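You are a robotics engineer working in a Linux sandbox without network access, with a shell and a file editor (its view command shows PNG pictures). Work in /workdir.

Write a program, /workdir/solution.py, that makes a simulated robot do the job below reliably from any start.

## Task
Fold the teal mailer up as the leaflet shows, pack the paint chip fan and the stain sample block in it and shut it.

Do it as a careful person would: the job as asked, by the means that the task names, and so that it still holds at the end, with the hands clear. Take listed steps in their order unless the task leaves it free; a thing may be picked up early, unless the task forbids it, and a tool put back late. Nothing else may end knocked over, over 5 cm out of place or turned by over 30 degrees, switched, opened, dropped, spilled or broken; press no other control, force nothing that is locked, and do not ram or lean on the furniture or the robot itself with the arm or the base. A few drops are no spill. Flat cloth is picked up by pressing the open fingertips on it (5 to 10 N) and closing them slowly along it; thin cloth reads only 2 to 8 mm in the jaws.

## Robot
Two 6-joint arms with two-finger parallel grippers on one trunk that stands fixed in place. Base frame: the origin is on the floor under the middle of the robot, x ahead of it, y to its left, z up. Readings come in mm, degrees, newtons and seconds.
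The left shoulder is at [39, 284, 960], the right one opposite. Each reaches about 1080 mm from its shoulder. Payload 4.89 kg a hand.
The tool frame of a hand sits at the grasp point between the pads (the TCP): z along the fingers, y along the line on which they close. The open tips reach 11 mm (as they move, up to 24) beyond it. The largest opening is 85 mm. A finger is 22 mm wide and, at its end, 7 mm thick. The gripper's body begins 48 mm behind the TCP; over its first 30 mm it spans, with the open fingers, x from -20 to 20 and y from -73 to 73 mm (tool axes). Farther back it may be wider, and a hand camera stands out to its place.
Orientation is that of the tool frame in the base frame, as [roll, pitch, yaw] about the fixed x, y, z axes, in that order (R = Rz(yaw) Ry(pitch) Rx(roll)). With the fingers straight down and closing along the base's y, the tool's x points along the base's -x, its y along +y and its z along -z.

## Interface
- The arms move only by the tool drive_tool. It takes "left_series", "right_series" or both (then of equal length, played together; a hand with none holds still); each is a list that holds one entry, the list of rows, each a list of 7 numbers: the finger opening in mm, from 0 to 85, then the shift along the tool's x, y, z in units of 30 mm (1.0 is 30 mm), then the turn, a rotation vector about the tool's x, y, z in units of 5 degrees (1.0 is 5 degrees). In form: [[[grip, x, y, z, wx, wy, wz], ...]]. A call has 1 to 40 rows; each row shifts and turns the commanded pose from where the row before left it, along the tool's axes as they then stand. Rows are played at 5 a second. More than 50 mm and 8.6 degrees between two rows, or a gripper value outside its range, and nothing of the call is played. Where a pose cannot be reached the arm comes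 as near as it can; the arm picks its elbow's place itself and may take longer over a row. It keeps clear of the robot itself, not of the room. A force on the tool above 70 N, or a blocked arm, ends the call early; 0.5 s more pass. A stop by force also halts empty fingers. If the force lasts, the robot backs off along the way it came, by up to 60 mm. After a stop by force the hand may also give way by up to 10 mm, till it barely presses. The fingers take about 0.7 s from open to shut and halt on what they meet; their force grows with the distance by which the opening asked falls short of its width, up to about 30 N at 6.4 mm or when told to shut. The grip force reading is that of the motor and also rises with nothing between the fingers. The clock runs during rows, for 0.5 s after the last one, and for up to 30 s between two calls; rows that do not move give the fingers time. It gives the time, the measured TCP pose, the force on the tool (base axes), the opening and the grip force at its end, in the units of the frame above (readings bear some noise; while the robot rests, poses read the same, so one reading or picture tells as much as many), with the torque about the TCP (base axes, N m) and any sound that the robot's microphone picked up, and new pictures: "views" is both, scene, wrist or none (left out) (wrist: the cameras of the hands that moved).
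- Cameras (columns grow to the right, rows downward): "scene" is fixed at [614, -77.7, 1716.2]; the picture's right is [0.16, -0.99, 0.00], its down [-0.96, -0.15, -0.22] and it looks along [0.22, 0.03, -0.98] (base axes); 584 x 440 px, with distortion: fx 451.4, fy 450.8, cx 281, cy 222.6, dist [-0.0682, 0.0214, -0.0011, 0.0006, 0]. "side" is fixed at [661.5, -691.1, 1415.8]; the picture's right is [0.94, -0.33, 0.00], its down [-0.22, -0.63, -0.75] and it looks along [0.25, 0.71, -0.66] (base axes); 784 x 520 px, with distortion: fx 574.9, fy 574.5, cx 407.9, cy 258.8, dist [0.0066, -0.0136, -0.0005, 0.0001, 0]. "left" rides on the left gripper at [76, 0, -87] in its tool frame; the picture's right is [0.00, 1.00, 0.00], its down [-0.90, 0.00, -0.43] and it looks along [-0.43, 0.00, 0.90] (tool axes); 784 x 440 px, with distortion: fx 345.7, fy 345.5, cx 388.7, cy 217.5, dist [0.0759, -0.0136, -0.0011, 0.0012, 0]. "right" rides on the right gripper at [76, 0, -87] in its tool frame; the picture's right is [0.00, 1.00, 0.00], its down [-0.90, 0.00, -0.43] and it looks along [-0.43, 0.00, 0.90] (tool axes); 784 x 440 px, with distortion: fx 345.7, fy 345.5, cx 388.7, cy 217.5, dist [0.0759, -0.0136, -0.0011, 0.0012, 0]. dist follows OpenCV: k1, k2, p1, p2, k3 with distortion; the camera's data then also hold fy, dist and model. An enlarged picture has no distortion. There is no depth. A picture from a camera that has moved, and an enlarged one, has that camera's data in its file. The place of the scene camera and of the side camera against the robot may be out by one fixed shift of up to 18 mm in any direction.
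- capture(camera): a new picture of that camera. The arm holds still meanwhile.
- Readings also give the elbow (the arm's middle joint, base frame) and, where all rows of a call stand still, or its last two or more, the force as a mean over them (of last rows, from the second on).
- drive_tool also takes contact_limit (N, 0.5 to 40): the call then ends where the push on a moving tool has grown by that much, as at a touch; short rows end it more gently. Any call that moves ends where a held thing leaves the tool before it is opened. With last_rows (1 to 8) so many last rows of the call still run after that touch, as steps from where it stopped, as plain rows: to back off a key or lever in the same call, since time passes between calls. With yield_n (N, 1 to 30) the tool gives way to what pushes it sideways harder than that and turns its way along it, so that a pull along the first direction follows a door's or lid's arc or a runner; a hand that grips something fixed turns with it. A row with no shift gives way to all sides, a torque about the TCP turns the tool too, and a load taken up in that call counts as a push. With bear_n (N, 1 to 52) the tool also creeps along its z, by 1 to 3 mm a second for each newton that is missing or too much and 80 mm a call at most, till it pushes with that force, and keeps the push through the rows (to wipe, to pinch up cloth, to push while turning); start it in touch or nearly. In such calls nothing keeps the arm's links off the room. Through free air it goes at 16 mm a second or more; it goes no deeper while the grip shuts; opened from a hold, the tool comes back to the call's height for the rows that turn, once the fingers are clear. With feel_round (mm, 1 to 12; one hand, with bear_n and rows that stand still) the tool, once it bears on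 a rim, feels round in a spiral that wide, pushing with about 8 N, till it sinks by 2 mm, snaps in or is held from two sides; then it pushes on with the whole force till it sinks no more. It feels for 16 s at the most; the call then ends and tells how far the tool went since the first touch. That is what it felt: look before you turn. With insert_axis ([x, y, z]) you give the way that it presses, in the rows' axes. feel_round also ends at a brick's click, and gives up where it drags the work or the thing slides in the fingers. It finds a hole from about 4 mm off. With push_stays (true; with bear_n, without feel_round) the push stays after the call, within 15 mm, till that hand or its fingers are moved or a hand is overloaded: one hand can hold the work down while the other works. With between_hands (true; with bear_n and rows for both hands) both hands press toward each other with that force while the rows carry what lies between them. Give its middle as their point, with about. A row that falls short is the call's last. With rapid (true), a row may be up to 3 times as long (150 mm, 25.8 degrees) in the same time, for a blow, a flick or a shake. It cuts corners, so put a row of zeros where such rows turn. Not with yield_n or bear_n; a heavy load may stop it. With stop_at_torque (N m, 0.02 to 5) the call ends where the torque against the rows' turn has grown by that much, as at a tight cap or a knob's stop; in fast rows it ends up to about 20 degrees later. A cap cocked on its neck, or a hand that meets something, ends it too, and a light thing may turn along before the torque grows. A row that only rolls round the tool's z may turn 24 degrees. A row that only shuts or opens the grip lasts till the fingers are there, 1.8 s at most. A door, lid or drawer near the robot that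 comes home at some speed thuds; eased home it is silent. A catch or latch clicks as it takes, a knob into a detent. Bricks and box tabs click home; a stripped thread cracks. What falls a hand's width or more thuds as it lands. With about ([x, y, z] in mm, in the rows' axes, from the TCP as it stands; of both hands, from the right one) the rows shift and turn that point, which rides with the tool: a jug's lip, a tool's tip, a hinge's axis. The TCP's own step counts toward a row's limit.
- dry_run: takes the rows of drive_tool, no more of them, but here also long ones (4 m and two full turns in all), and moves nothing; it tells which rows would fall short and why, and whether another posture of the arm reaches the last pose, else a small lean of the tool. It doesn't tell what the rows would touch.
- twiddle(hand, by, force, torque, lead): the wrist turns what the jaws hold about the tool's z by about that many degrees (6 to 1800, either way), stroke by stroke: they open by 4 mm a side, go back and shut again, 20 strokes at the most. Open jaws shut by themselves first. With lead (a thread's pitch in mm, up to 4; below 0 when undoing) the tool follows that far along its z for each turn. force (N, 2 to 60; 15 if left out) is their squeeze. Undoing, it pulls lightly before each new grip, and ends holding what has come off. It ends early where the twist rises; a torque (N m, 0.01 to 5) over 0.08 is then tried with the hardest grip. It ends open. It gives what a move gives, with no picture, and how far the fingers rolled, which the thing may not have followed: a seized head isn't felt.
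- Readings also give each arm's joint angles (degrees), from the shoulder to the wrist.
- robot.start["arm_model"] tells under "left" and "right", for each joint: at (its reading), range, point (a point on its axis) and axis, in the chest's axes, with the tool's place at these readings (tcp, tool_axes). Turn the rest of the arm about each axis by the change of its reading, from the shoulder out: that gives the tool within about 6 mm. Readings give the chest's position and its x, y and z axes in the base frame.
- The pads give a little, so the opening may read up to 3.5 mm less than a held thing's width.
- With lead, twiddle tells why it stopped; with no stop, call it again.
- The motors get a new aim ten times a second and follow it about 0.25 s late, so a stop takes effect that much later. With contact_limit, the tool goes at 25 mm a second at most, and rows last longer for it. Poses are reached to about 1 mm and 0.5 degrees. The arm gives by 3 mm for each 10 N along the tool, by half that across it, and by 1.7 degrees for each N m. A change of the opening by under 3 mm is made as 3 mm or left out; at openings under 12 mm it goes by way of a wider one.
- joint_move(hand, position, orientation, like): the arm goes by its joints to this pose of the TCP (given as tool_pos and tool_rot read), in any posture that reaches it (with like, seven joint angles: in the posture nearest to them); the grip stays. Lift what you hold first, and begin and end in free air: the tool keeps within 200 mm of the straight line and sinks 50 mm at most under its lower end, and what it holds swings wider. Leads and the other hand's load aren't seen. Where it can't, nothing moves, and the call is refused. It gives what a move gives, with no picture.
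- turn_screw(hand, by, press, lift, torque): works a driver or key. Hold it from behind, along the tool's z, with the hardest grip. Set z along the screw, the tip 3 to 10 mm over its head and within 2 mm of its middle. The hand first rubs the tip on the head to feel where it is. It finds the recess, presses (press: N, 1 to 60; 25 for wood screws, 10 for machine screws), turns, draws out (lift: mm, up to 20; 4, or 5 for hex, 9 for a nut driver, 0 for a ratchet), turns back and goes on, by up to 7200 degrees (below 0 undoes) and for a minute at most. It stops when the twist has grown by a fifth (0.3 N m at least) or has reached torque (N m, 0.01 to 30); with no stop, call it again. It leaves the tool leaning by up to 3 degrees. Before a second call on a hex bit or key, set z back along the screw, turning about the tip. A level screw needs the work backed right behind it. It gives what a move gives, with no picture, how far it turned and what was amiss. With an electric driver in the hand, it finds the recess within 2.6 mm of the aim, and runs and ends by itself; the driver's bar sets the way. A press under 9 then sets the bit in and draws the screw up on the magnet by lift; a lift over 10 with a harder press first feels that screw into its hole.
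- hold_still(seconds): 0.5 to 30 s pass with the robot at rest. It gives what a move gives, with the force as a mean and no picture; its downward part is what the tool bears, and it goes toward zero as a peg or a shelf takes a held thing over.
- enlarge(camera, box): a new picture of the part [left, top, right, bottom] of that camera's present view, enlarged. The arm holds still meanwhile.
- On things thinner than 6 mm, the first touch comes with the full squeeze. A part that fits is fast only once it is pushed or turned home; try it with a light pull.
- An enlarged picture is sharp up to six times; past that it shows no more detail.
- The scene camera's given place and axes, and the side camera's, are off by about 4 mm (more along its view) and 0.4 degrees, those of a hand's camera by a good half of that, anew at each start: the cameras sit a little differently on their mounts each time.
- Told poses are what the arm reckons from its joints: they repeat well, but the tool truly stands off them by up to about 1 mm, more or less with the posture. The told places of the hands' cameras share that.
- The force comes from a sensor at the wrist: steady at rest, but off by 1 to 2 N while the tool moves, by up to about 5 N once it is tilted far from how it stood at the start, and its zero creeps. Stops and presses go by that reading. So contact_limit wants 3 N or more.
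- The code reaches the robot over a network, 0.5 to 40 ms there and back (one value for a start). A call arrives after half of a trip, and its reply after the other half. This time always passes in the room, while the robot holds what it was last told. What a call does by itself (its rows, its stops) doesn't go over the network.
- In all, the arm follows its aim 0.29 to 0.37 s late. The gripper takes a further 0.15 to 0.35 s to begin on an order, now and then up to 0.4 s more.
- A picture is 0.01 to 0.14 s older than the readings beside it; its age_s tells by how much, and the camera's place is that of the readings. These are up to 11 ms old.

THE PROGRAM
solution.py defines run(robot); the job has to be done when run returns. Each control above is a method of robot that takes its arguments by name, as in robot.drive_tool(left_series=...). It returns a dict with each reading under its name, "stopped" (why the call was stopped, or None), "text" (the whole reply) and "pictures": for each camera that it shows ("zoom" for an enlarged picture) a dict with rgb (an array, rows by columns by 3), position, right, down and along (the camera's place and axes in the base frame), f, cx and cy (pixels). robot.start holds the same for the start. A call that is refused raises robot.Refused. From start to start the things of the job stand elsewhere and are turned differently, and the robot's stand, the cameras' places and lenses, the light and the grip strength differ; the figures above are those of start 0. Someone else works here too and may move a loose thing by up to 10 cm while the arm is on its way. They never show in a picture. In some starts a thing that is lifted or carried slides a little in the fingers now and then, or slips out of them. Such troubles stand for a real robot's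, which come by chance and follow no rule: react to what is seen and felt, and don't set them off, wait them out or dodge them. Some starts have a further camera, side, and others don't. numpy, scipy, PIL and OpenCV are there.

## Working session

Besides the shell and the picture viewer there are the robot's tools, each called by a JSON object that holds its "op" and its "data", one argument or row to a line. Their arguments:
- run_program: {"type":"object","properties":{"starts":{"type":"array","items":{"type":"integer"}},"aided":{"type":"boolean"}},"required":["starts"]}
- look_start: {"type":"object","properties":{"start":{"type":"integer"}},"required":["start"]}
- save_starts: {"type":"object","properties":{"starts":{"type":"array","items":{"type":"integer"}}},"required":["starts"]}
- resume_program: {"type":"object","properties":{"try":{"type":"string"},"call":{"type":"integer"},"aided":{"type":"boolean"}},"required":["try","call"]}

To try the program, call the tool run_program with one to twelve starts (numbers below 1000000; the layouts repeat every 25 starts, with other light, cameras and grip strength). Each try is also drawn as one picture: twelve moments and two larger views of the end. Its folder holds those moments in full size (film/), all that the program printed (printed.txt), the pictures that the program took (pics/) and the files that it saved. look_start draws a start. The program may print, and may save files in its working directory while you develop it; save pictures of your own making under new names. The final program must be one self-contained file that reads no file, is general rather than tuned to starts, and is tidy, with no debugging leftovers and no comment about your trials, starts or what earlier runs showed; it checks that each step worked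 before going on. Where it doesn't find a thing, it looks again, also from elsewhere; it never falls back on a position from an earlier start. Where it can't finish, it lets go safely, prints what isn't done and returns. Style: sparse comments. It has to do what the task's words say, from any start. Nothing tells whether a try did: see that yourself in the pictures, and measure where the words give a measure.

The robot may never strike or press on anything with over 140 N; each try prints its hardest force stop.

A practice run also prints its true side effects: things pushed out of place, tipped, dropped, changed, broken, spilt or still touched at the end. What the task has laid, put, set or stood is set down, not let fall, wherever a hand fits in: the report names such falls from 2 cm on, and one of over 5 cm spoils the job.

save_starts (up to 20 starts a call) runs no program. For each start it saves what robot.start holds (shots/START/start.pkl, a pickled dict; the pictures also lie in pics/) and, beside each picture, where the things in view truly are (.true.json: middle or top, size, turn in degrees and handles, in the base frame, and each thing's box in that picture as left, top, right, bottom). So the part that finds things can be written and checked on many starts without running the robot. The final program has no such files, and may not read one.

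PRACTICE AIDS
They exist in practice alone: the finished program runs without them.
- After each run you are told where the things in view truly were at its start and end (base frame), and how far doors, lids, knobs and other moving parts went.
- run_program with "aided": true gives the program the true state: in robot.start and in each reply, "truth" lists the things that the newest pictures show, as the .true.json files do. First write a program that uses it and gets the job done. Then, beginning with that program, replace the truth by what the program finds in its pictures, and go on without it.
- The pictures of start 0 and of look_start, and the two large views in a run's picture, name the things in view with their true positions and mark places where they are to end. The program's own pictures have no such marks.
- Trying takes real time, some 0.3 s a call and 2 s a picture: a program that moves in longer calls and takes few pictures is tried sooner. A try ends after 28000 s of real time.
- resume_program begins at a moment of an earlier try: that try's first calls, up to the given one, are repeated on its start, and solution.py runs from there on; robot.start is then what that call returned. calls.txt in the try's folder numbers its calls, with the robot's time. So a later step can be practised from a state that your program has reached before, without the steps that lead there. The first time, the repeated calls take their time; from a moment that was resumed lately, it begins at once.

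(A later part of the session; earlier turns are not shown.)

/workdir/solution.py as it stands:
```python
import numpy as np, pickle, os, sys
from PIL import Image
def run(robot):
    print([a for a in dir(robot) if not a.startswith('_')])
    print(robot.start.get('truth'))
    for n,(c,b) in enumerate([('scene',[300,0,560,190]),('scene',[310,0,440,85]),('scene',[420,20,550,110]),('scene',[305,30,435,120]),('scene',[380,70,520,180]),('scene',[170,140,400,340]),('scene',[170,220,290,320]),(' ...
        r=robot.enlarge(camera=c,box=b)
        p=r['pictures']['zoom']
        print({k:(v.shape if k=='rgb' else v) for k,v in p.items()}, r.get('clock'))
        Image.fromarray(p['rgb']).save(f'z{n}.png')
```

{"op": "run_program", "data": {
  "starts": [4],
  "aided": true
}}

```text
start 4: the program ran to its end; ended at 1 s after 9 calls; force stops 0; side effects: none; picture: runs/003_start4/film.png
truly, at the start (base frame, mm): teal mailer middle [711.0, -12.0, 723.0], turned -68.0 degrees; paint chip fan middle [829.0, 332.0, 731.0], turned -61.0 degrees; teal mailer inside top [715.0, -11.0, 725.0], turned -68.0 degrees; stain sample block middle [682.0, -302.0, 731.0], turned -166.0 degrees; teal mailer left inner wall middle [640.0, 168.0, 723.0], turned to -0.0 degrees (shut 90.0, open 0.0); teal mailer left wall top middle [653.0, 137.0, 723.0], turned to -0.0 degrees (shut 90.0, open 0.0); teal mailer right front ear middle [677.0, -147.0, 723.0], turned to -0.0 degrees (shut 90.0, open 0.0); teal mailer left outer wall middle [665.0, 104.0, 723.0], turned to -0.0 degrees (shut 90.0, open 0.0); teal mailer left back ear middle [746.0, 123.0, 723.0], turned to 0.0 degrees (shut 90.0, open 0.0); teal mailer right inner wall middle [783.0, -192.0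, 723.0], turned to -0.0 degrees (shut 90.0, open 0.0); teal mailer right wall top middle [770.0, -161.0, 723.0], turned to -0.0 degrees (shut 90.0, open 0.0); teal mailer front wall middle [635.0, -42.0, 723.0], turned to 0.0 degrees (shut 90.0, open 0.0); teal mailer right outer wall middle [758.0, -128.0, 723.0], turned to -0.0 degrees (shut 90.0, open 0.0); teal mailer left front ear middle [594.0, 63.0, 723.0], turned to -0.0 degrees (shut 90.0, open 0.0); teal mailer left lid wing middle [826.0, 146.0, 723.0], turned to 0.0 degrees (shut 90.0, open 0.0); teal mailer right back ear middle [829.0, -87.0, 723.0], turned to 0.0 degrees (shut 90.0, open 0.0)
truly, at the end (base frame, mm): teal mailer middle [711.0, -12.0, 723.0], turned -68.0 degrees; paint chip fan middle [829.0, 332.0, 731.0], turned -61.0 degrees; teal mailer inside top [715.0, -11.0, 725.0], turned -68.0 degrees; stain sample block middle [682.0, -302.0, 731.0], turned -166.0 degrees; teal mailer left inner wall middle [640.0, 168.0, 723.0], turned to -0.0 degrees (shut 90.0, open 0.0); teal mailer left wall top middle [653.0, 137.0, 723.0], turned to -0.0 degrees (shut 90.0, open 0.0); teal mailer right front ear middle [677.0, -147.0, 723.0], turned to -0.0 degrees (shut 90.0, open 0.0); teal mailer left outer wall middle [665.0, 104.0, 723.0], turned to -0.0 degrees (shut 90.0, open 0.0); teal mailer left back ear middle [746.0, 123.0, 723.0], turned to 0.0 degrees (shut 90.0, open 0.0); teal mailer right inner wall middle [783.0, -192.0, 723.0], turned to -0.0 degrees (shut 90.0, open 0.0); teal mailer right wall top middle [770.0, -161.0, 723.0], turned to -0.0 degrees (shut 90.0, open 0.0); teal mailer front wall middle [635.0, -42.0, 723.0], turned to 0.0 degrees (shut 90.0, open 0.0); teal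 mailer right outer wall middle [758.0, -128.0, 723.0], turned to -0.0 degrees (shut 90.0, open 0.0); teal mailer left front ear middle [594.0, 63.0, 723.0], turned to -0.0 degrees (shut 90.0, open 0.0); teal mailer left lid wing middle [826.0, 146.0, 723.0], turned to 0.0 degrees (shut 90.0, open 0.0); teal mailer right back ear middle [829.0, -87.0, 723.0], turned to 0.0 degrees (shut 90.0, open 0.0)
truly, parts that move: teal mailer left inner wall turns from 90 (shut) to 0 (open) degrees: -0 at the start, -0 to -0 on the way, -0 at the end; teal mailer left wall top turns from 90 (shut) to 0 (open) degrees: -0 at the start, -0 to -0 on the way, -0 at the end; teal mailer right front ear turns from 90 (shut) to 0 (open) degrees: -0 at the start, -0 to -0 on the way, -0 at the end; teal mailer left outer wall turns from 90 (shut) to 0 (open) degrees: -0 at the start, -0 to -0 on the way, -0 at the end; teal mailer left back ear turns from 90 (shut) to 0 (open) degrees: 0 at the start, 0 to 0 on the way, 0 at the end; teal mailer right inner wall turns from 90 (shut) to 0 (open) degrees: -0 at the start, -0 to -0 on the way, -0 at the end; teal mailer right wall top turns from 90 (shut) to 0 (open) degrees: -0 at the start, -0 to -0 on the way, -0 at the end; teal mailer front wall turns from 90 (shut) to 0 (open) degrees: 0 at the start, 0 to 0 on the way, 0 at the end
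1.0, -104.0, 723.0]], 'moves': 'turns', 'axis': [-0.93, -0.37, 0.0], 'pivot': [822.0, -65.0, 723.0], 'now': 0.0, 'shut_open': [90.0, 0.0]}]
{'position': array([ 593.7,  -75.4, 1794.2]), 'right': array([ 0.5594, -0.8289,  0.    ]), 'down': array([-0.8096, -0.5464, -0.2145]), 'along': array([ 0.1778,  0.12  , -0.9767]), 'f': 1103.9, 'cx': -41.6, 'cy': 506.6, 'age_s': 0.038, 'rgb': (443, 584, 3)} None
{'position': array([ 593.7,  -75.4, 1794.2]), 'right': array([ 0.5594, -0.8289,  0.    ]), 'down': array([-0.8096, -0.5464, -0.2145]), 'along': array([ 0.1778,  0.12  , -0.9767]), 'f': 2230.7, 'cx': -128.4, 'cy': 1025.2, 'age_s': 0.032, 'rgb': (443, 584, 3)} None
{'position': array([ 593.7,  -75.4, 1794.2]), 'right': array([ 0.5594, -0.8289,  0.    ]), 'down': array([-0.8096, -0.5464, -0.2145]), 'along': array([ 0.1778,  0.12  , -0.9767]), 'f': 2175.6, 'cx': -601.5, 'cy': 911.9, 'age_s': 0.045, 'rgb': (443, 584, 3)} None
{'position': array([ 593.7,  -75.4, 1794.2]), 'right': array([ 0.5594, -0.8289,  0.    ]), 'down': array([-0.8096, -0.5464, -0.2145]), 'along': array([ 0.1778,  0.12  , -0.9767]), 'f': 2238.0, 'cx': -106.3, 'cy': 880.9, 'age_s': 0.039, 'rgb': (443, 584, 3)} None
{'position': array([ 593.7,  -75.4, 1794.2]), 'right': array([ 0.5594, -0.8289,  0.    ]), 'down': array([-0.8096, -0.5464, -0.2145]), 'along': array([ 0.1778,  0.12  , -0.9767]), 'f': 1987.1, 'cx': -380.4, 'cy': 610.4, 'age_s': 0.032, 'rgb': (443, 584, 3)} None
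{'position': array([ 593.7,  -75.4, 1794.2]), 'right': array([ 0.5594, -0.8289,  0.    ]), 'down': array([-0.8096, -0.5464, -0.2145]), 'along': array([ 0.1778,  0.12  , -0.9767]), 'f': 1111.9, 'cx': 283.1, 'cy': 182.4, 'age_s': 0.036, 'rgb': (443, 584, 3)} None
{'position': array([ 593.7,  -75.4, 1794.2]), 'right': array([ 0.5594, -0.8289,  0.    ]), 'down': array([-0.8096, -0.5464, -0.2145]), 'along': array([ 0.1778,  0.12  , -0.9767]), 'f': 2224.8, 'cx': 517.5, 'cy': 11.3, 'age_s': 0.026, 'rgb': (443, 584, 3)} None
{'position': array([ 593.7,  -75.4, 1794.2]), 'right': array([ 0.5594, -0.8289,  0.    ]), 'down': array([-0.8096, -0.5464, -0.2145]), 'along': array([ 0.1778,  0.12  , -0.9767]), 'f': 2217.3, 'cx': 9.8, 'cy': -76.3, 'age_s': 0.049, 'rgb': (443, 584, 3)} None
{'position': array([ 593.7,  -75.4, 1794.2]), 'right': array([ 0.5594, -0.8289,  0.    ]), 'down': array([-0.8096, -0.5464, -0.2145]), 'along': array([ 0.1778,  0.12  , -0.9767]), 'f': 2185.3, 'cx': 198.8, 'cy': 362.6, 'age_s': 0.029, 'rgb': (443, 584, 3)} None
```

```bash
cd /workdir; ls runs runs/003_start4 runs/003_start4/*/; head -c 1500 runs/003_start4/printed.txt; cat runs/003_start4/calls.txt; python3 -c "
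from PIL import Image
W=Image.new('RGB',(584*3,443*3))
for i in range(9):
    W.paste(Image.open(f'runs/003_start4/z{i}.png'),(584*(i%3),443*(i//3)))
W.save('dev/v.png')
"
```

```text
runs:
003_start4

runs/003_start4:
calls.txt
film
film.png
pics
printed.txt
solution.py
z0.png
z1.png
z2.png
z3.png
z4.png
z5.png
z6.png
z7.png
z8.png

runs/003_start4/film/:
00_0s.png
01_0s.png
02_0s.png
03_0s.png
04_0s.png
05_0s.png
06_1s.png
07_1s.png
08_1s.png
09_1s.png
10_1s.png
11_1s.png

runs/003_start4/pics/:
000_left.json
000_left.png
000_right.json
000_right.png
000_scene.json
000_scene.png
000_side.json
000_side.png
001_zoom.json
001_zoom.png
002_zoom.json
002_zoom.png
003_zoom.json
003_zoom.png
004_zoom.json
004_zoom.png
005_zoom.json
005_zoom.png
006_zoom.json
006_zoom.png
007_zoom.json
007_zoom.png
008_zoom.json
008_zoom.png
009_zoom.json
009_zoom.png
['Refused', 'start']
[{'name': 'teal mailer', 'centre': [711.0, -12.0, 723.0], 'size': [186.0, 103.0, 3.0], 'yaw': -68.0, 'tilt': 0, 'foot_top_z': [722.0, 725.0]}, {'name': 'paint chip fan', 'centre': [829.0, 332.0, 731.0], 'size': [125.0, 42.0, 18.0], 'yaw': -61.0, 'tilt': 0, 'foot_top_z': [722.0, 739.0]}, {'name': 'teal mailer inside', 'top': [715.0, -11.0, 725.0], 'size': [142.0, 76.0], 'yaw': -68.0}, {'name': 'stain sample block', 'centre': [682.0, -302.0, 731.0], 'size': [110.0, 50.0, 18.0], 'yaw': -166.0, 'tilt': 0, 'foot_top_z': [722.0, 740.0]}, {'name': 'teal mailer left inner wall', 'centre': [640.0, 168.0, 723.0], 'handles': [[631.0, 190.0, 723.0]], 'moves': 'turns', 'axis': [0.93, 0.37, 0.0], 'pivot': [651.0, 140.0, 723.0], 'now': -0.0, 'shut_open': [90.0, 0.0]}, {'name': 'teal mailer left wall top', 'centre': [653.0, 137.0, 723.0], 'moves': 'turns', 'axis': [0.93, 0.37, 0.0], 'pivot': [654.0, 133.0, 723.0], 'now': -0.0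, 'shut_open': [90.0, 0.0]}, {'name': 'teal mailer right front ear', 'centre': [677.0, -147.0, 723.0], 'handles': [[687.0, -161.0, 723.0]], 'moves': 'turns', 'axis': [-0.93, -0.37, 0.0], 'pivot': [667.0, -126.0, 723.0], 'now': -0.0, 'shut_open': [90.0, 0.0]}, {'name': 'teal mailer left outer wall', 'centre': [665.0, 104.0, 723.0], 'moves': 'turns', 'axis': [0.93, 0.37, 0.0], 'pivot': [677.0, 75.0, 723.0], 'now': -0.0, 'shut_open': [90.0, 0.0]}, {'name': 'teal mailer left back ear', 'centre': [746.0, 123.0, 723.0], 'handles': [[736.0, 137.0, 723.0]], 1 0.1 s enlarge
2 0.2 s enlarge
3 0.4 s enlarge
4 0.6 s enlarge
5 0.7 s enlarge
6 0.9 s enlarge
7 1.1 s enlarge
8 1.3 s enlarge
9 1.5 s enlarge
```

View /workdir/dev/v.png

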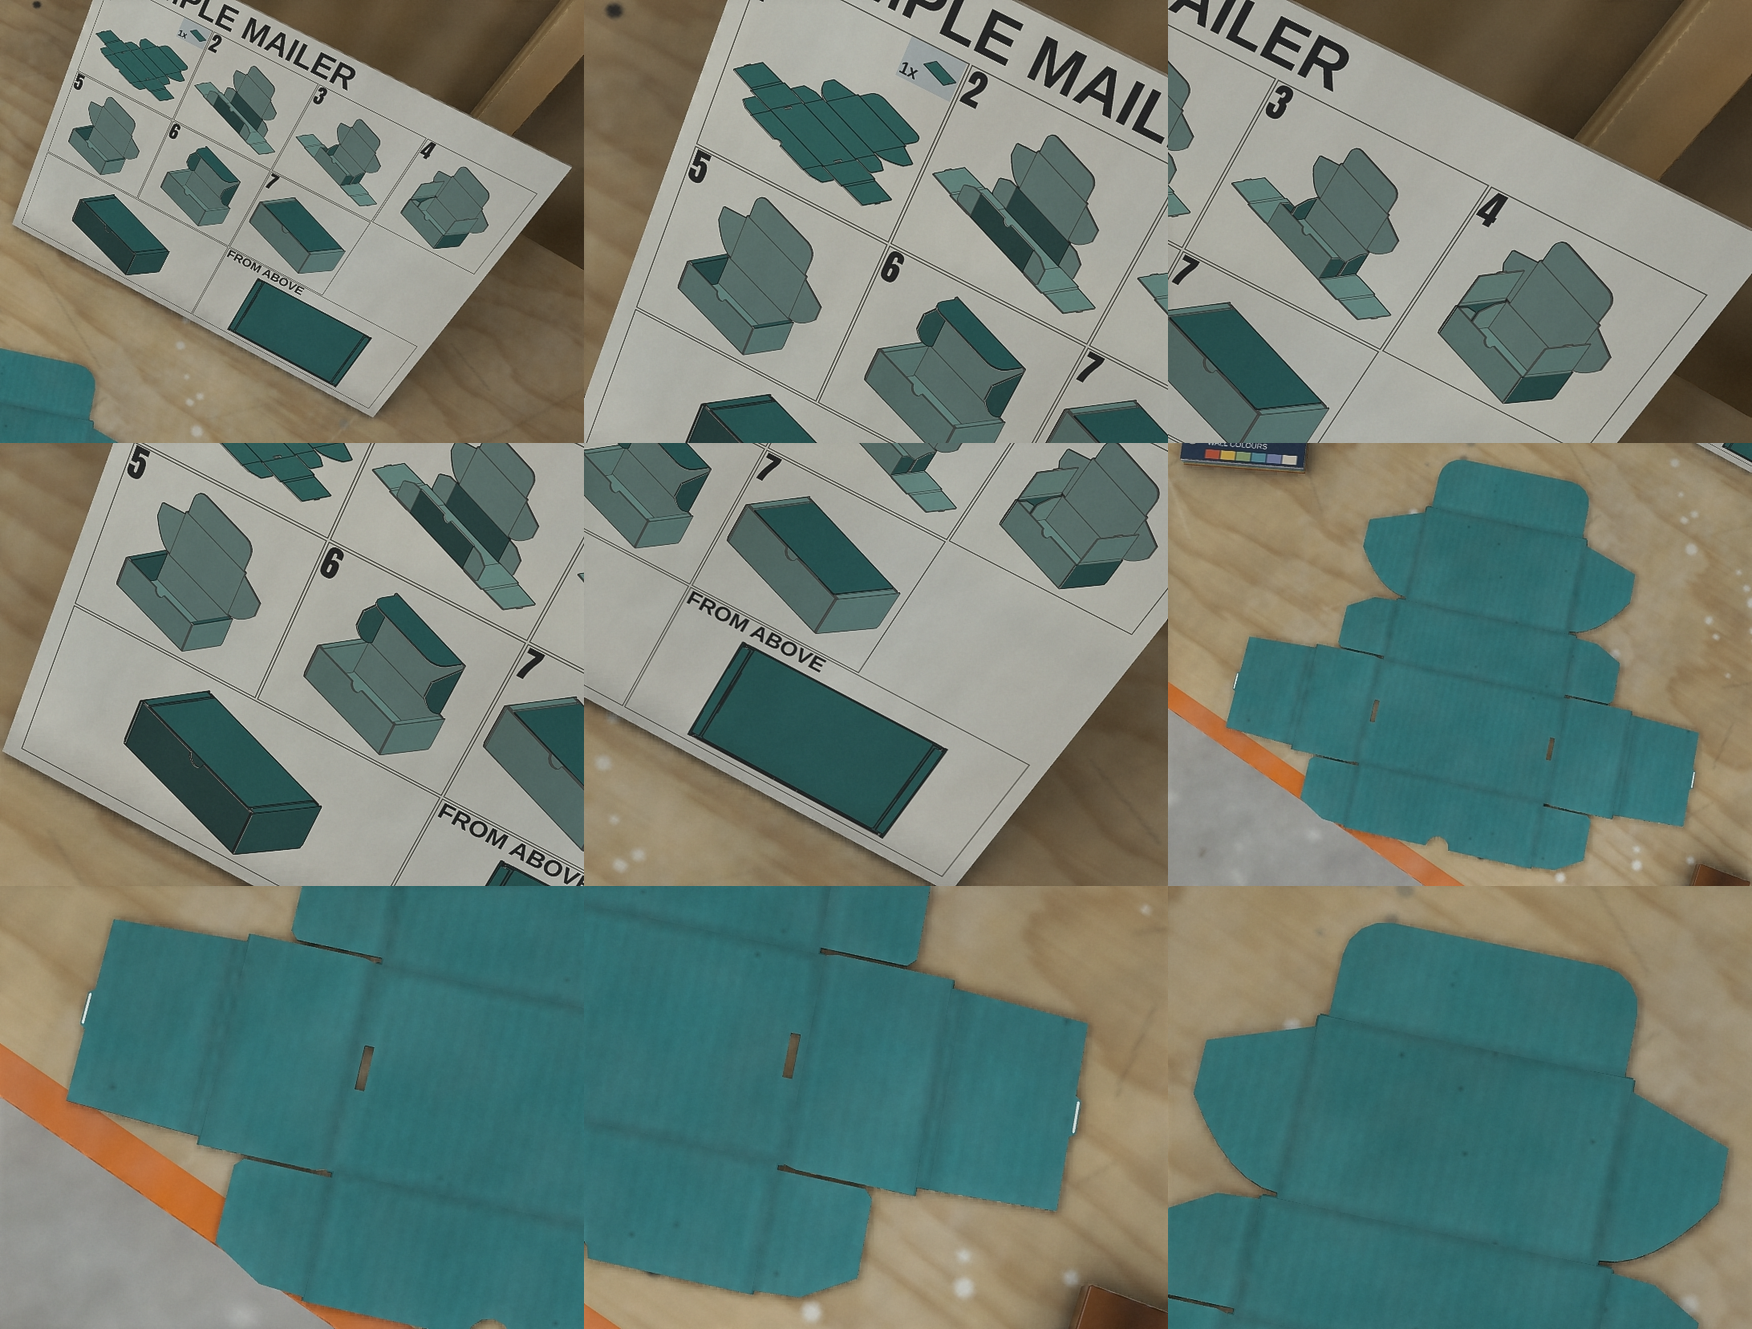

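```bash
cd /workdir; cat > dev/geo.py <<'E'
import json,glob,pickle,numpy as np,collections,cv2
from PIL import Image
acc=collections.defaultdict(list)
poses={}
for s in range(25):
    T={}
    for f in glob.glob(f'shots/{s}/pics/*.true.json'):
        for t in json.load(open(f))['things']: T[t['name']]=t
    m=T['teal mailer']; c=np.array(m['centre']); a=np.radians(m['yaw'])
    # refine yaw
    num=0;den=0
    for n,t in T.items():
        if 'moves' in t and ('wall' in n or n.endswith('lid') or 'tuck' in n):
            for p in [t['centre'],t['pivot']]+t.get('handles',[]):
                d=np.array(p)-c; r=np.hypot(*d[:2]); e=(np.arctan2(d[1],d[0])-a+np.pi/4)%(np.pi/2)-np.pi/4
                if abs(e)<0.03: num+=e*r*r;den+=r*r
    a+=num/den; poses[s]=(c,a)
    R=np.array([[np.cos(a),-np.sin(a),0],[np.sin(a),np.cos(a),0],[0,0,1]])
    for n,t in T.items():
        if 'moves' in t:
            acc[n].append(np.concatenate([R.T@(np.array(t['centre'])-c),R.T@(np.array(t['pivot'])-c),R.T@np.array(t['axis']),R.T@(np.array(t.get('handles',[c])[0])-c)]))
np.set_printoptions(suppress=True,precision=1,linewidth=200)
for n in sorted(acc): print(f'{n[12:]:20s}',len(acc[n]),np.mean(acc[n],0))
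c,a=poses[4]
S=3
u,v=np.meshgrid(np.arange(-260,260,1/S),np.arange(310,-140,-1/S))
P=np.stack([c[0]+u*np.cos(a)-v*np.sin(a),c[1]+u*np.sin(a)+v*np.cos(a),0*u+725],-1)
out=None
for k in [6,7,8,9]:
    cam=json.load(open(f'runs/003_start4/pics/00{k}_zoom.json')); im=np.array(Image.open(f'runs/003_start4/pics/00{k}_zoom.png'))[...,:3]
    d=P-cam['position']; z=d@cam['along']
    x=(d@cam['right'])/z*cam['f']+cam['cx']; y=(d@cam['down'])/z*cam['f']+cam['cy']
    o=cv2.remap(im,x.astype('f4'),y.astype('f4'),cv2.INTER_CUBIC)
    m=(x>2)&(x<581)&(y>2)&(y<440)
    if out is None: out=o
    else: out[m]=o[m]
np.save('dev/rect.npy',out)
for g in range(-250,260,50):
    cv2.line(out,(int((g+260)*S),0),(int((g+260)*S),12),(255,0,0),1);cv2.putText(out,str(g),(int((g+260)*S),25),0,.5,(255,0,0))
for g in range(-100,310,50):
    cv2.line(out,(0,int((310-g)*S)),(12,int((310-g)*S)),(255,0,0),1);cv2.putText(out,str(g),(14,int((310-g)*S)),0,.5,(255,0,0))
Image.fromarray(out).save('dev/v.png')
pickle.dump(poses,open('dev/poses.pkl','wb'))
E
python3 dev/geo.py; pip list 2>/dev/null | head -50; which gcc g++ cc
```

```text
back wall            17 [ 0.  82.9  0.  -0.1 51.1  0.   1.  -0.   0.   0.   0.   0. ]
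front wall           22 [ -0.  -82.8   0.   -0.  -51.7   0.   -1.    0.    0.    0.    0.    0. ]
left back ear        18 [-112.7   81.4    0.   -90.    83.7    0.    -0.     1.     0.  -129.4   77.7    0. ]
left front ear       20 [-112.7  -81.6    0.   -89.9  -84.     0.     0.     1.     0.  -129.5  -77.8    0. ]
left inner wall      20 [-193.9   -0.2    0.  -163.1   -0.1    0.     0.     1.     0.  -217.2   -0.1    0. ]
left lid wing        15 [-105.1  164.1    0.   -81.9  162.7    0.     0.     1.     0.  -128.   174.     0. ]
left outer wall      20 [-125.    -0.2    0.   -93.5    0.     0.     0.     1.     0.     0.     0.     0. ]
left wall top        20 [-159.9   -0.2    0.  -156.3   -0.1    0.     0.     1.     0.     0.     0.     0. ]
lid                  7 [ -0.1 164.    0.   -0.  114.2   0.    1.    0.    0.    0.    0.    0. ]
right back ear       14 [112.6  81.3   0.   89.9  83.5   0.    0.   -1.    0.  129.5  77.6   0. ]
right front ear      21 [112.4 -81.8   0.   89.8 -84.    0.    0.   -1.    0.  129.3 -77.9   0. ]
right inner wall     18 [193.7  -0.1   0.  163.   -0.1   0.    0.   -1.    0.  217.1  -0.2   0. ]
right lid wing       11 [105.2 164.1   0.   82.  162.6   0.    0.   -1.    0.  128.  173.8   0. ]
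right outer wall     20 [124.9  -0.2   0.   93.5  -0.1   0.    0.   -1.    0.    0.    0.    0. ]
right wall top       19 [159.8  -0.2   0.  156.3  -0.2   0.    0.   -1.    0.    0.    0.    0. ]
tuck flap            6 [ -0.1 241.8   0.   -0.  213.7   0.    1.    0.    0.   -0.1 261.9   0. ]which: no gcc in (/usr/local/sbin:/usr/local/bin:/usr/sbin:/usr/bin:/sbin:/bin)
which: no g++ in (/usr/local/sbin:/usr/local/bin:/usr/sbin:/usr/bin:/sbin:/bin)
which: no cc in (/usr/local/sbin:/usr/local/bin:/usr/sbin:/usr/bin:/sbin:/bin)
```

View /workdir/dev/v.png

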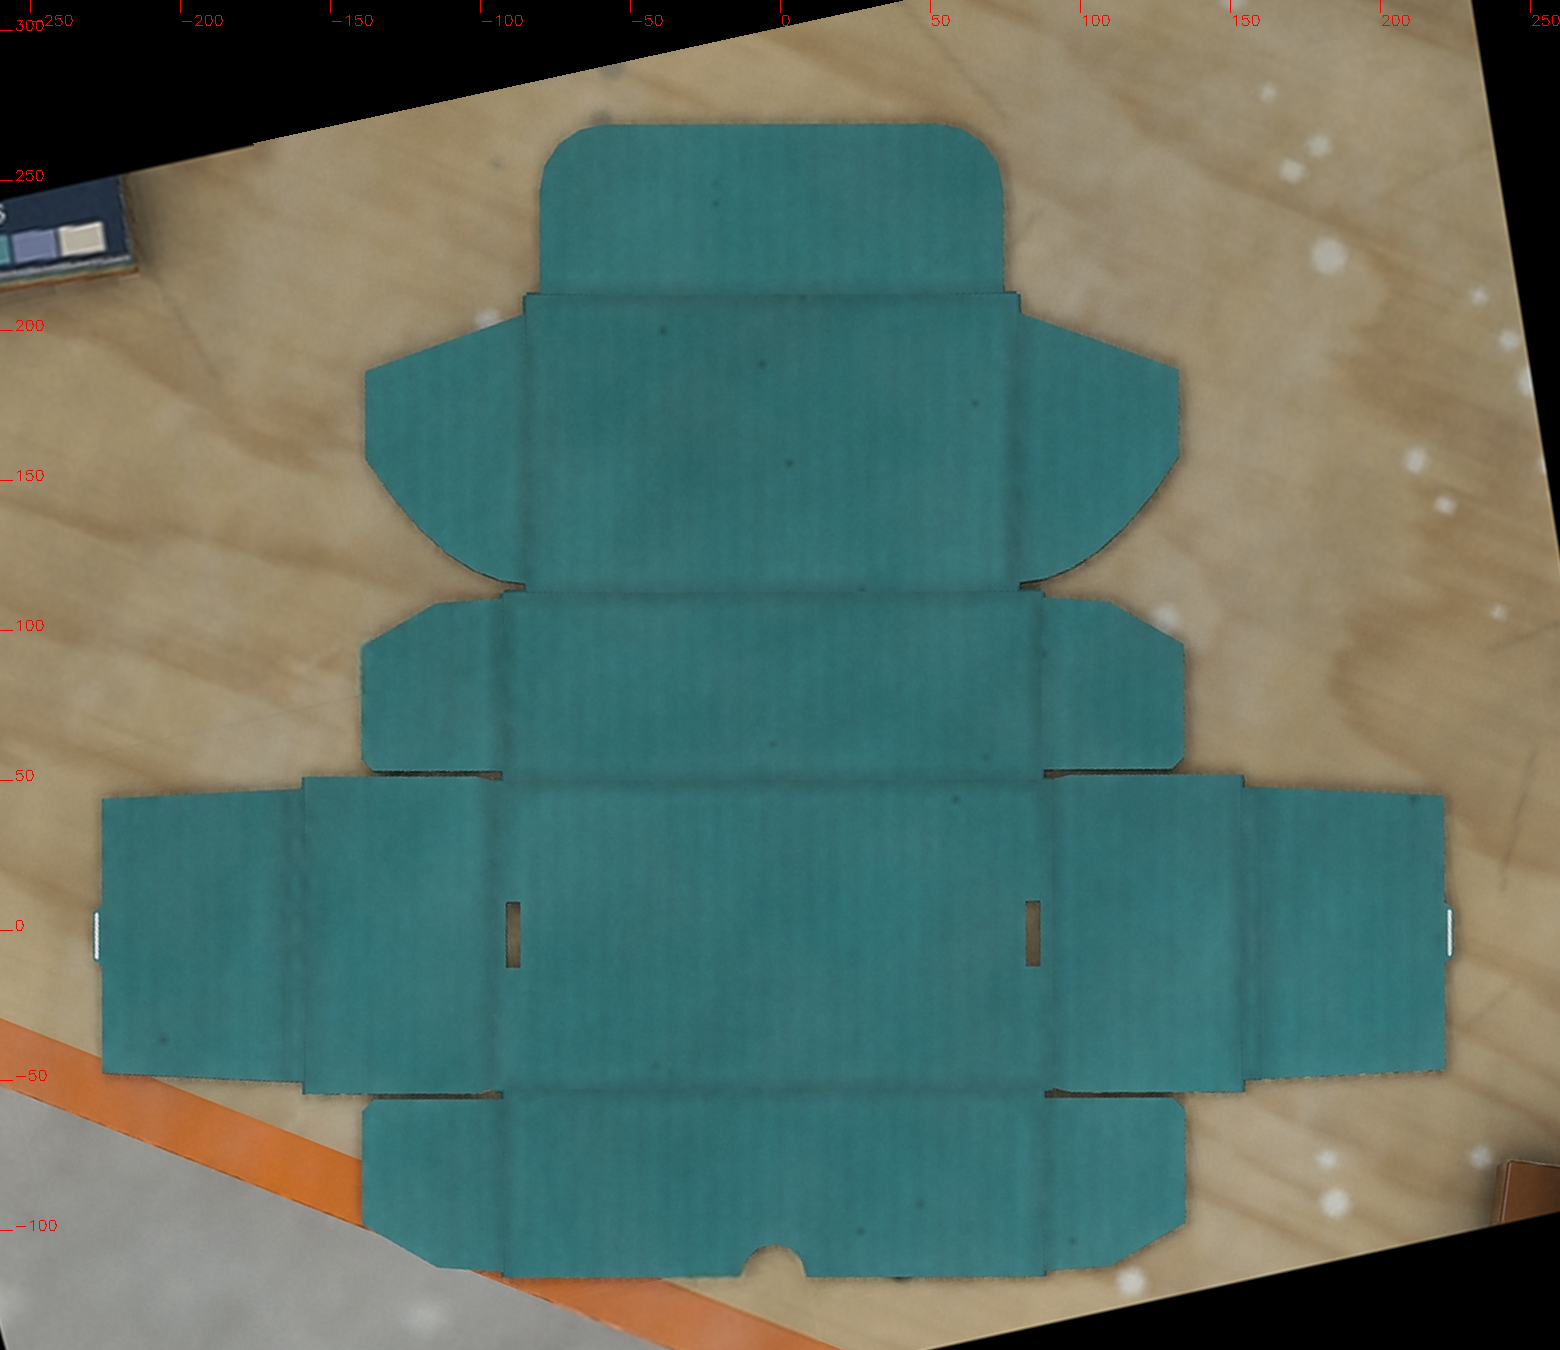

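```bash
cd /workdir
cat > dev/lib0.py <<'E'
import numpy as np, time, pickle
from PIL import Image
from scipy.spatial.transform import Rotation as Rot
np.set_printoptions(suppress=True,precision=1,linewidth=200)
def unit(v):
    v=np.asarray(v,float); return v/np.linalg.norm(v)
def rot(axis,deg): return Rot.from_rotvec(unit(axis)*np.radians(deg)).as_matrix()
def frame(z,x):
    z=unit(z); x=np.asarray(x,float); x=unit(x-z*(x@z)); return np.stack([x,np.cross(z,x),z],1)
X,Y,Z=np.eye(3)
SH={'front wall':'F','back wall':'B','lid':'L','tuck flap':'T','left lid wing':'lW','right lid wing':'rW','left front ear':'lFE','right front ear':'rFE','left back ear':'lBE','right back ear':'rBE','left outer wall':'lO','right outer wall':'rO','left wall top':'lT','right wall top':'rT','left inner wall':'lI','right inner wall':'rI'}
class Rig:
    def __init__(s,robot):
        s.robot=robot; s.r=robot.start; s.cmd={}; s.grip={}; s.n=0; s.T={}
        for h in('left','right'):
            s.cmd[h]=s.pose(h); s.grip[h]=float(np.clip(s.r[h+'_width'],0,85))
            if s.grip[h]<5: s.grip[h]=0
        s.take(s.r)
    def take(s,r):
        s.T={t['name']:t for t in r.get('truth') or []}
    def pose(s,h): return np.array(s.r[h+'_tool_pos'],float),Rot.from_euler('xyz',s.r[h+'_tool_rot'],degrees=True).as_matrix()
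    def box(s):
        m=s.T['teal mailer']; s.c=np.array(m['centre'],float); s.c[2]=722; s.B=rot(Z,m['yaw'])
    def w(s,p,R,g=None): return (s.c+s.B@np.array(p,float),s.B@R,g)
    def go(s,left=None,right=None,step=40,turn=8,**kw):
        paths={h:p for h,p in(('left',left),('right',right)) if p}
        cur={h:s.cmd[h] for h in paths}; rows={h:[] for h in paths}; at={h:[] for h in paths}; g=dict(s.grip)
        for i in range(max(map(len,paths.values()))):
            tg={h:p[min(i,len(p)-1)] for h,p in paths.items()}
            rv={h:Rot.from_matrix(cur[h][1].T@tg[h][1]).as_rotvec() for h in paths}
            n=max(int(np.ceil(max(np.linalg.norm(tg[h][0]-cur[h][0])/step,np.degrees(np.linalg.norm(rv[h]))/turn,1e-3))) for h in paths)
            for h in paths:
                if tg[h][2] is not None: g[h]=tg[h][2]
                p,R=cur[h]; d=(tg[h][0]-p)/n; dR=Rot.from_rotvec(rv[h]/n).as_matrix()
                for k in range(n):
                    rows[h].append([float(g[h]),*map(float,R.T@d/30),*map(float,np.degrees(rv[h])/n/5)]); p=p+d; R=R@dR; at[h].append((p,R))
                cur[h]=(p,R)
        N=len(next(iter(rows.values())))
        for a in range(0,N,40):
            s.r=s.robot.drive_tool(**{h+'_series':[rows[h][a:a+40]] for h in paths},**kw); s.n+=1; s.take(s.r)
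            for h in paths:
                s.grip[h]=rows[h][a:a+40][-1][0]
                s.cmd[h]=s.pose(h) if s.r['stopped'] or 'bear_n' in kw else at[h][a:a+40][-1]
            if s.r['stopped']: print('  STOP',s.n,s.r['stopped']); break
        return s.r
    def log(s,tag='',hands=('left','right')):
        o=f'[{s.n} t{s.r["clock"]:.0f}] {tag}'
        for h in hands:
            p,R=s.pose(h); o+=f' | {h[0]} {s.B.T@(p-s.c)} e{s.B.T@(p-s.cmd[h][0])} F{s.B.T@np.array(s.r[h+"_ft_force"])} w{s.r[h+"_width"]}'
        m=s.T.get('teal mailer')
        if m: o+=f' | box {m["centre"]} {m["yaw"]} t{m["tilt"]} '+' '.join(f'{SH[n[12:]]}={t["now"]:.0f}' for n,t in sorted(s.T.items()) if 'now' in t and abs(t['now'])>0.5)
        print(o)
    def zoom(s,name,cam,P,rad):
        c=s.cams[cam]; d=np.array(P)-c['position']; z=d@c['along']; x=d@c['right']/z*c['f']+c['cx']; y=d@c['down']/z*c['f']+c['cy']; r=rad/z*c['f']
        H,W=c['rgb'].shape[:2]
        q=s.robot.enlarge(camera=cam,box=[int(max(0,x-r*W/H)),int(max(0,y-r)),int(min(W,x+r*W/H)),int(min(H,y+r))]); s.n+=1
        Image.fromarray(q['pictures']['zoom']['rgb']).save(name+'.png'); return q
E
cat > dev/e1.py <<'E'
def run(robot):
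    g=Rig(robot); g.box(); g.cams=robot.start['pictures']; g.log()
    D=frame(-Z,-Y)
    t=time.time()
    r=g.go(left=[g.w([-40,0,60],D,0)]); g.log('above'); print(r['text'], list(r), time.time()-t)
    r=g.go(left=[g.w([-40,0,20],D)],step=2,contact_limit=4); g.log('touch'); print(r['text'])
    r=g.go(left=[g.cmd['left']+(None,)]*2); g.log('zero')
    p,R=g.cmd['left']
    r=g.go(left=[(p-3*Z,R,None)]); g.log('press3')
    r=g.go(left=[g.cmd['left']+(None,)]*2); g.log('zero')
    r=g.go(right=[g.w([260,0,150],D,0)]); g.log('other')
    r=g.go(left=[(p+10*Z,R,None)]); g.log('up10')
    r=g.go(left=[(p,R,None)]); g.log('back')
    r=g.go(left=[(p,R,None)]*6,bear_n=12,push_stays=True); g.log('bear'); print(r['text'])
    r=g.go(right=[g.w([260,0,50],D,0)]); g.log('other')
    r=g.go(right=[g.w([260,0,15],D,0)],step=2,contact_limit=3); g.log('table')
    r=g.go(right=[g.w([260,0,150],D,0)],left=[g.w([-40,0,150],D,0)]); g.log('up')
    # look at right gripper with side camera, square on
    c=g.cams['side']; P=c['position']+c['along']*520
    for i,(R,w) in enumerate([(frame(c['down'],c['along']),0),(frame(c['down'],c['along']),40),(frame(c['down'],c['along']),85),(frame(c['down'],-c['right']),0)]):
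        g.go(left=[g.w([-300,0,250],D,0)],right=[(P,R,w)]*6); g.log('show',['right']); print(g.r['right_tool_pos'],g.r['right_tool_rot'])
        g.zoom(f'z{i}','side',P-c['down']*50,90)
    print(time.time()-t)
E
cat dev/lib0.py dev/e1.py > solution.py
```

```text
(no output)
```

{"op": "run_program", "data": {
  "starts": [11],
  "aided": true
}}

```text
start 11: the program ran to its end; ended at 37 s after 20 calls; force stops 0; side effects: none; picture: runs/004_start11/film.png
truly, at the start (base frame, mm): teal mailer middle [692.0, -45.0, 723.0], turned -89.0 degrees; paint chip fan middle [717.0, 329.0, 731.0], turned 6.0 degrees; teal mailer inside top [696.0, -45.0, 725.0], turned -89.0 degrees; stain sample block middle [860.0, -325.0, 731.0], turned 24.0 degrees; teal mailer left inner wall middle [690.0, 149.0, 723.0], turned to -0.0 degrees (shut 90.0, open 0.0); teal mailer left wall top middle [690.0, 115.0, 723.0], turned to -0.0 degrees (shut 90.0, open 0.0); teal mailer left outer wall middle [691.0, 80.0, 723.0], turned to -0.0 degrees (shut 90.0, open 0.0); teal mailer left front ear middle [609.0, 67.0, 723.0], turned to -0.0 degrees (shut 90.0, open 0.0); teal mailer left back ear middle [772.0, 69.0, 723.0], turned to 0.0 degrees (shut 90.0, open 0.0); teal mailer right inner wall middle [695.0, -238.0, 723.0], turned to -0.0 degrees (shut 90.0, open 0.0); teal mailer right wall top middle [695.0, -204.0, 723.0], turned to -0.0 degrees (shut 90.0, open 0.0); teal mailer left lid wing middle [855.0, 63.0, 723.0], turned to 0.0 degrees (shut 90.0, open 0.0); teal mailer right outer wall middle [694.0, -170.0, 723.0], turned to -0.0 degrees (shut 90.0, open 0.0); teal mailer front wall middle [610.0, -46.0, 723.0], turned to 0.0 degrees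 (shut 90.0, open 0.0); teal mailer right front ear middle [612.0, -158.0, 723.0], turned to -0.0 degrees (shut 90.0, open 0.0); teal mailer back wall middle [776.0, -43.0, 723.0], turned to -0.0 degrees (shut 90.0, open 0.0)
truly, at the end (base frame, mm): teal mailer middle [693.0, -45.0, 723.0], turned -89.0 degrees; paint chip fan middle [717.0, 329.0, 731.0], turned 6.0 degrees; teal mailer inside top [697.0, -45.0, 725.0], turned -89.0 degrees; stain sample block middle [860.0, -325.0, 731.0], turned 24.0 degrees; teal mailer left inner wall middle [690.0, 149.0, 724.0], turned to -0.0 degrees (shut 90.0, open 0.0); teal mailer left wall top middle [690.0, 115.0, 724.0], turned to -0.0 degrees (shut 90.0, open 0.0); teal mailer left outer wall middle [691.0, 80.0, 724.0], turned to 0.0 degrees (shut 90.0, open 0.0); teal mailer left front ear middle [609.0, 67.0, 724.0], turned to 0.0 degrees (shut 90.0, open 0.0); teal mailer left back ear middle [773.0, 69.0, 724.0], turned to 0.0 degrees (shut 90.0, open 0.0); teal mailer left lid wing middle [855.0, 63.0, 724.0], turned to 0.0 degrees (shut 90.0, open 0.0); mailer leaflet middle [1112.0, -35.0, 855.0], turned -86.0 degrees; teal mailer front wall middle [610.0, -46.0, 724.0], turned to 0.0 degrees (shut 90.0, open 0.0); teal mailer back wall middle [776.0, -44.0, 723.0], turned to -0.0 degrees (shut 90.0, open 0.0); teal mailer lid middle [857.0, -42.0, 723.0], turned to -0.0 degrees (shut 90.0, open 0.0); teal mailer tuck flap middle [935.0, -41.0, 723.0], turned to -0.0 degrees (shut 90.0, open 0.0)
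truly, parts that move: teal mailer left inner wall turns from 90 (shut) to 0 (open) degrees: -0 at the start, -0 to -0 on the way, -0 at the end; teal mailer left wall top turns from 90 (shut) to 0 (open) degrees: -0 at the start, -0 to -0 on the way, -0 at the end; teal mailer left outer wall turns from 90 (shut) to 0 (open) degrees: -0 at the start, -0 to -0 on the way, 0 at the end; teal mailer left front ear turns from 90 (shut) to 0 (open) degrees: -0 at the start, -0 to -0 on the way, 0 at the end; teal mailer left back ear turns from 90 (shut) to 0 (open) degrees: 0 at the start, 0 to 0 on the way, 0 at the end; teal mailer right inner wall turns from 90 (shut) to 0 (open) degrees: -0 at the start, -0 to -0 on the way, -0 at the end; teal mailer right wall top turns from 90 (shut) to 0 (open) degrees: -0 at the start, -0 to -0 on the way, -0 at the end; teal mailer left lid wing turns from 90 (shut) to 0 (open) degrees: 0 at the start, 0 to 0 on the way, 0 at the end
.3  -0.5 150. ] e[-0.7 -0.5  0. ] F[-0.3 -0.3  0.1] w0.0 | box [692.0, -45.0, 723.0] -89.0 t0 
[9 t16] bear | l [-39.6   0.1  26.6] e[0. 0. 0.] F[-2.2 -3.1 10.5] w0.0 | r [259.3  -0.7 150.2] e[-0.7 -0.7  0.2] F[-0.2  0.   0.3] w0.0 | box [693.0, -45.0, 723.0] -89.0 t0 
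clock: 15.9
left_tool_pos: [691.4, -5.4, 748.6]
left_tool_rot: [-180.0, 0.0, -179.0]
left_ft_force: [-3.1, 2.1, 10.5]
left_mean force: [-3.3, 2.11, 10.95]
left_still pressing with: 12
left_wrist_torque: [0.0, 0.06, 0.05]
left_width: 0.0
left_grasp_force: 20.6
left_joint angles: [23.8, 51.8, 0.0, 74.6, 126.4, 90.0, 24.8]
left_elbow: [363.0, 279.1, 1223.0]
right_tool_pos: [695.8, -304.3, 872.2]
right_tool_rot: [179.9, -0.2, -178.8]
right_ft_force: [0.0, 0.2, 0.3]
right_mean force: [-0.09, 0.16, 0.26]
right_wrist_torque: [-0.02, -0.01, -0.01]
right_width: 0.0
right_grasp_force: 24.9
right_joint angles: [-1.7, 29.1, 0.0, 94.5, 123.4, 89.9, -2.9]
right_elbow: [266.9, -419.1, 1331.1]
left joints allow a turn about the tool's z of: [200.0, -150.0]
chest position: [-0.3, -0.2, 960.2]
chest axes: [[1.0, 0.0, 0.0003], [0.0, 1.0, 0.0], [-0.0003, 0.0, 1.0]]
[10 t17] other | l [-39.6   0.1  26.5] e[ 0.   0.  -0.1] F[-2.5 -4.1 13. ] w0.0 | r [259.3  -0.5  50.6] e[-0.7 -0.5  0.6] F[0.  0.2 0.5] w0.0 | box [693.0, -45.0, 723.0] -89.0 t0 
  STOP 11 stopped in row 16 (right hand): the force on the tool changed by as much as was asked; the commanded pose now lies on the row's line, as far along as the tool got
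[11 t21] table | l [-39.6   0.2  26.5] e[ 0.   0.1 -0.1] F[-2.4 -3.6 12.3] w0.0 | r [259.1  -1.1  24.1] e[0. 0. 0.] F[-0.5 -0.4  0.3] w0.0 | box [693.0, -45.0, 723.0] -89.0 t0 
[12 t22] up | l [-40.2  -0.1 144.2] e[-0.2 -0.1 -5.8] F[ 0.1 -0.3 -0.5] w0.0 | r [260.1   0.5 149.5] e[ 0.1  0.5 -0.5] F[-0.7 -0.2 -0.2] w0.0 | box [693.0, -45.0, 723.0] -89.0 t0 
[13 t27] show | r [-53.6 273.1 417.8] e[ 0.6  0.2 -0.1] F[-3.6 -0.9  1.9] w0.0 | box [693.0, -45.0, 723.0] -89.0 t0 
[964.1, 13.4, 1139.8] [-179.5, 50.8, -173.0]
[15 t30] show | r [-53.6 273.1 417.8] e[ 0.6  0.2 -0.1] F[-3.2 -1.   2. ] w40.0 | box [693.0, -45.0, 723.0] -89.0 t0 
[964.1, 13.4, 1139.8] [-179.6, 50.8, -173.0]
[17 t32] show | r [-53.6 273.1 417.8] e[ 0.6  0.2 -0.1] F[-3.3 -1.   2.1] w85.2 | box [693.0, -45.0, 723.0] -89.0 t0 
[964.1, 13.4, 1139.8] [-179.5, 50.8, -173.0]
[19 t37] show | r [-53.5 273.9 418.1] e[0.7 1.  0.2] F[-3.5 -0.4  2.1] w0.0 | box [693.0, -45.0, 723.0] -89.0 t0 
[964.9, 13.3, 1140.1] [-129.3, 0.0, -83.1]
49.6524612903595
```

```bash
cd /workdir; grep -E '^\[|STOP|stopped' runs/004_start11/printed.txt | head -12; cat > dev/mont.py <<'E'
import sys,glob,os
from PIL import Image,ImageDraw
# mont.py cols width files...
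cols=int(sys.argv[1]); w=int(sys.argv[2]); fs=sys.argv[3:]
ims=[Image.open(f).convert('RGB') for f in fs]
h=max(int(w*i.height/i.width) for i in ims)
W=Image.new('RGB',(w*cols,h*((len(ims)+cols-1)//cols)))
for k,(i,f) in enumerate(zip(ims,fs)):
    i=i.resize((w,int(w*i.height/i.width)),Image.LANCZOS); ImageDraw.Draw(i).text((3,3),os.path.basename(f)[:-4],fill=(255,255,0),stroke_width=1,stroke_fill=(0,0,0))
    W.paste(i,(w*(k%cols),h*(k//cols)))
W.save('/workdir/dev/v.png')
E
python3 dev/mont.py 2 784 runs/004_start11/z?.png
```

```text
[0 t0]  | l [-258.5  -21.6  251.9] e[0. 0. 0.] F[0. 0. 0.] w85.2 | r [297.2 -15.7 312.6] e[0. 0. 0.] F[0. 0. 0.] w85.2 | box [692.0, -45.0, 723.0] -89.0 t0 
[1 t2] above | l [-39.8   0.3  59.9] e[ 0.2  0.3 -0.1] F[-0.4 -0.3 -0.4] w0.0 | r [297.  -15.7 312.6] e[-0.2  0.   0. ] F[-0.4 -0.1  0.2] w85.2 | box [692.0, -45.0, 723.0] -89.0 t0 
chest axes: [[1.0, -0.0001, 0.0], [0.0001, 1.0, 0.0], [0.0, 0.0, 1.0]] ['stopped', 'text', 'clock', 'left_tool_pos', 'left_tool_rot', 'left_ft_force', 'left_wrist_torque', 'left_width', 'left_grasp_force', 'left_joint angles', 'left_elbow', 'right_tool_pos', 'right_tool_rot', 'right_ft_force', 'right_wrist_torque', 'right_width', 'right_grasp_force', 'right_joint angles', 'right_elbow', "left joints allow a turn about the tool's z of", 'chest position', 'chest axes', 'truth', 'pictures'] 1.75484299659729
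  STOP 2 stopped in row 20 (left hand): the force on the tool changed by as much as was asked; the commanded pose now lies on the row's line, as far along as the tool got
[2 t7] touch | l [-39.7   0.2  26.9] e[0. 0. 0.] F[-0.1  0.1  0.8] w0.0 | r [296.7 -15.6 312.6] e[-0.5  0.1  0. ] F[-0.3  0.1 -0.1] w85.2 | box [692.0, -45.0, 723.0] -89.0 t0 
stopped in row 20 (left hand): the force on the tool changed by as much as was asked; the commanded pose now lies on the row's line, as far along as the tool got
[3 t8] zero | l [-39.7   0.2  26.9] e[0. 0. 0.] F[-0.1  0.1  0.1] w0.0 | r [296.7 -15.6 312.6] e[-0.5  0.1  0. ] F[-0.4  0.   0.1] w85.2 | box [692.0, -45.0, 723.0] -89.0 t0 
[4 t9] press3 | l [-39.7   0.2  26.8] e[0.  0.  2.9] F[-1.1 -1.7  6.1] w0.0 | r [296.7 -15.8 312.8] e[-0.5 -0.1  0.2] F[-0.6  0.3 -0.1] w85.2 | box [692.0, -45.0, 723.0] -89.0 t0 
[5 t10] zero | l [-39.7   0.2  26.8] e[0.  0.  2.9] F[-1.2 -1.3  6. ] w0.0 | r [296.7 -15.8 312.7] e[-0.5 -0.1  0.1] F[-0.1  0.2 -0.2] w85.2 | box [692.0, -45.0, 723.0] -89.0 t0 
[6 t12] other | l [-39.7   0.2  26.8] e[0.  0.  2.9] F[-0.9 -1.7  6. ] w0.0 | r [259.4  -0.6 150.1] e[-0.6 -0.6  0.1] F[-0.4 -0.2  0.4] w0.0 | box [692.0, -45.0, 723.0] -89.0 t0 
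[7 t13] up10 | l [-39.6   0.1  36.6] e[ 0.1 -0.1 -0.3] F[-0.1  0.4 -0.3] w0.0 | r [259.3  -0.5 150.1] e[-0.7 -0.5  0.1] F[-0.2 -0.6  0.3] w0.0 | box [692.0, -45.0, 723.0] -89.0 t0 
[8 t14] back | l [-39.7   0.1  26.8] e[-0.  -0.1 -0.1] F[-0.2 -0.1  0.4] w0.0 | r [259.3  -0.5 150. ] e[-0.7 -0.5  0. ] F[-0.3 -0.3  0.1] w0.0 | box [692.0, -45.0, 723.0] -89.0 t0 
```

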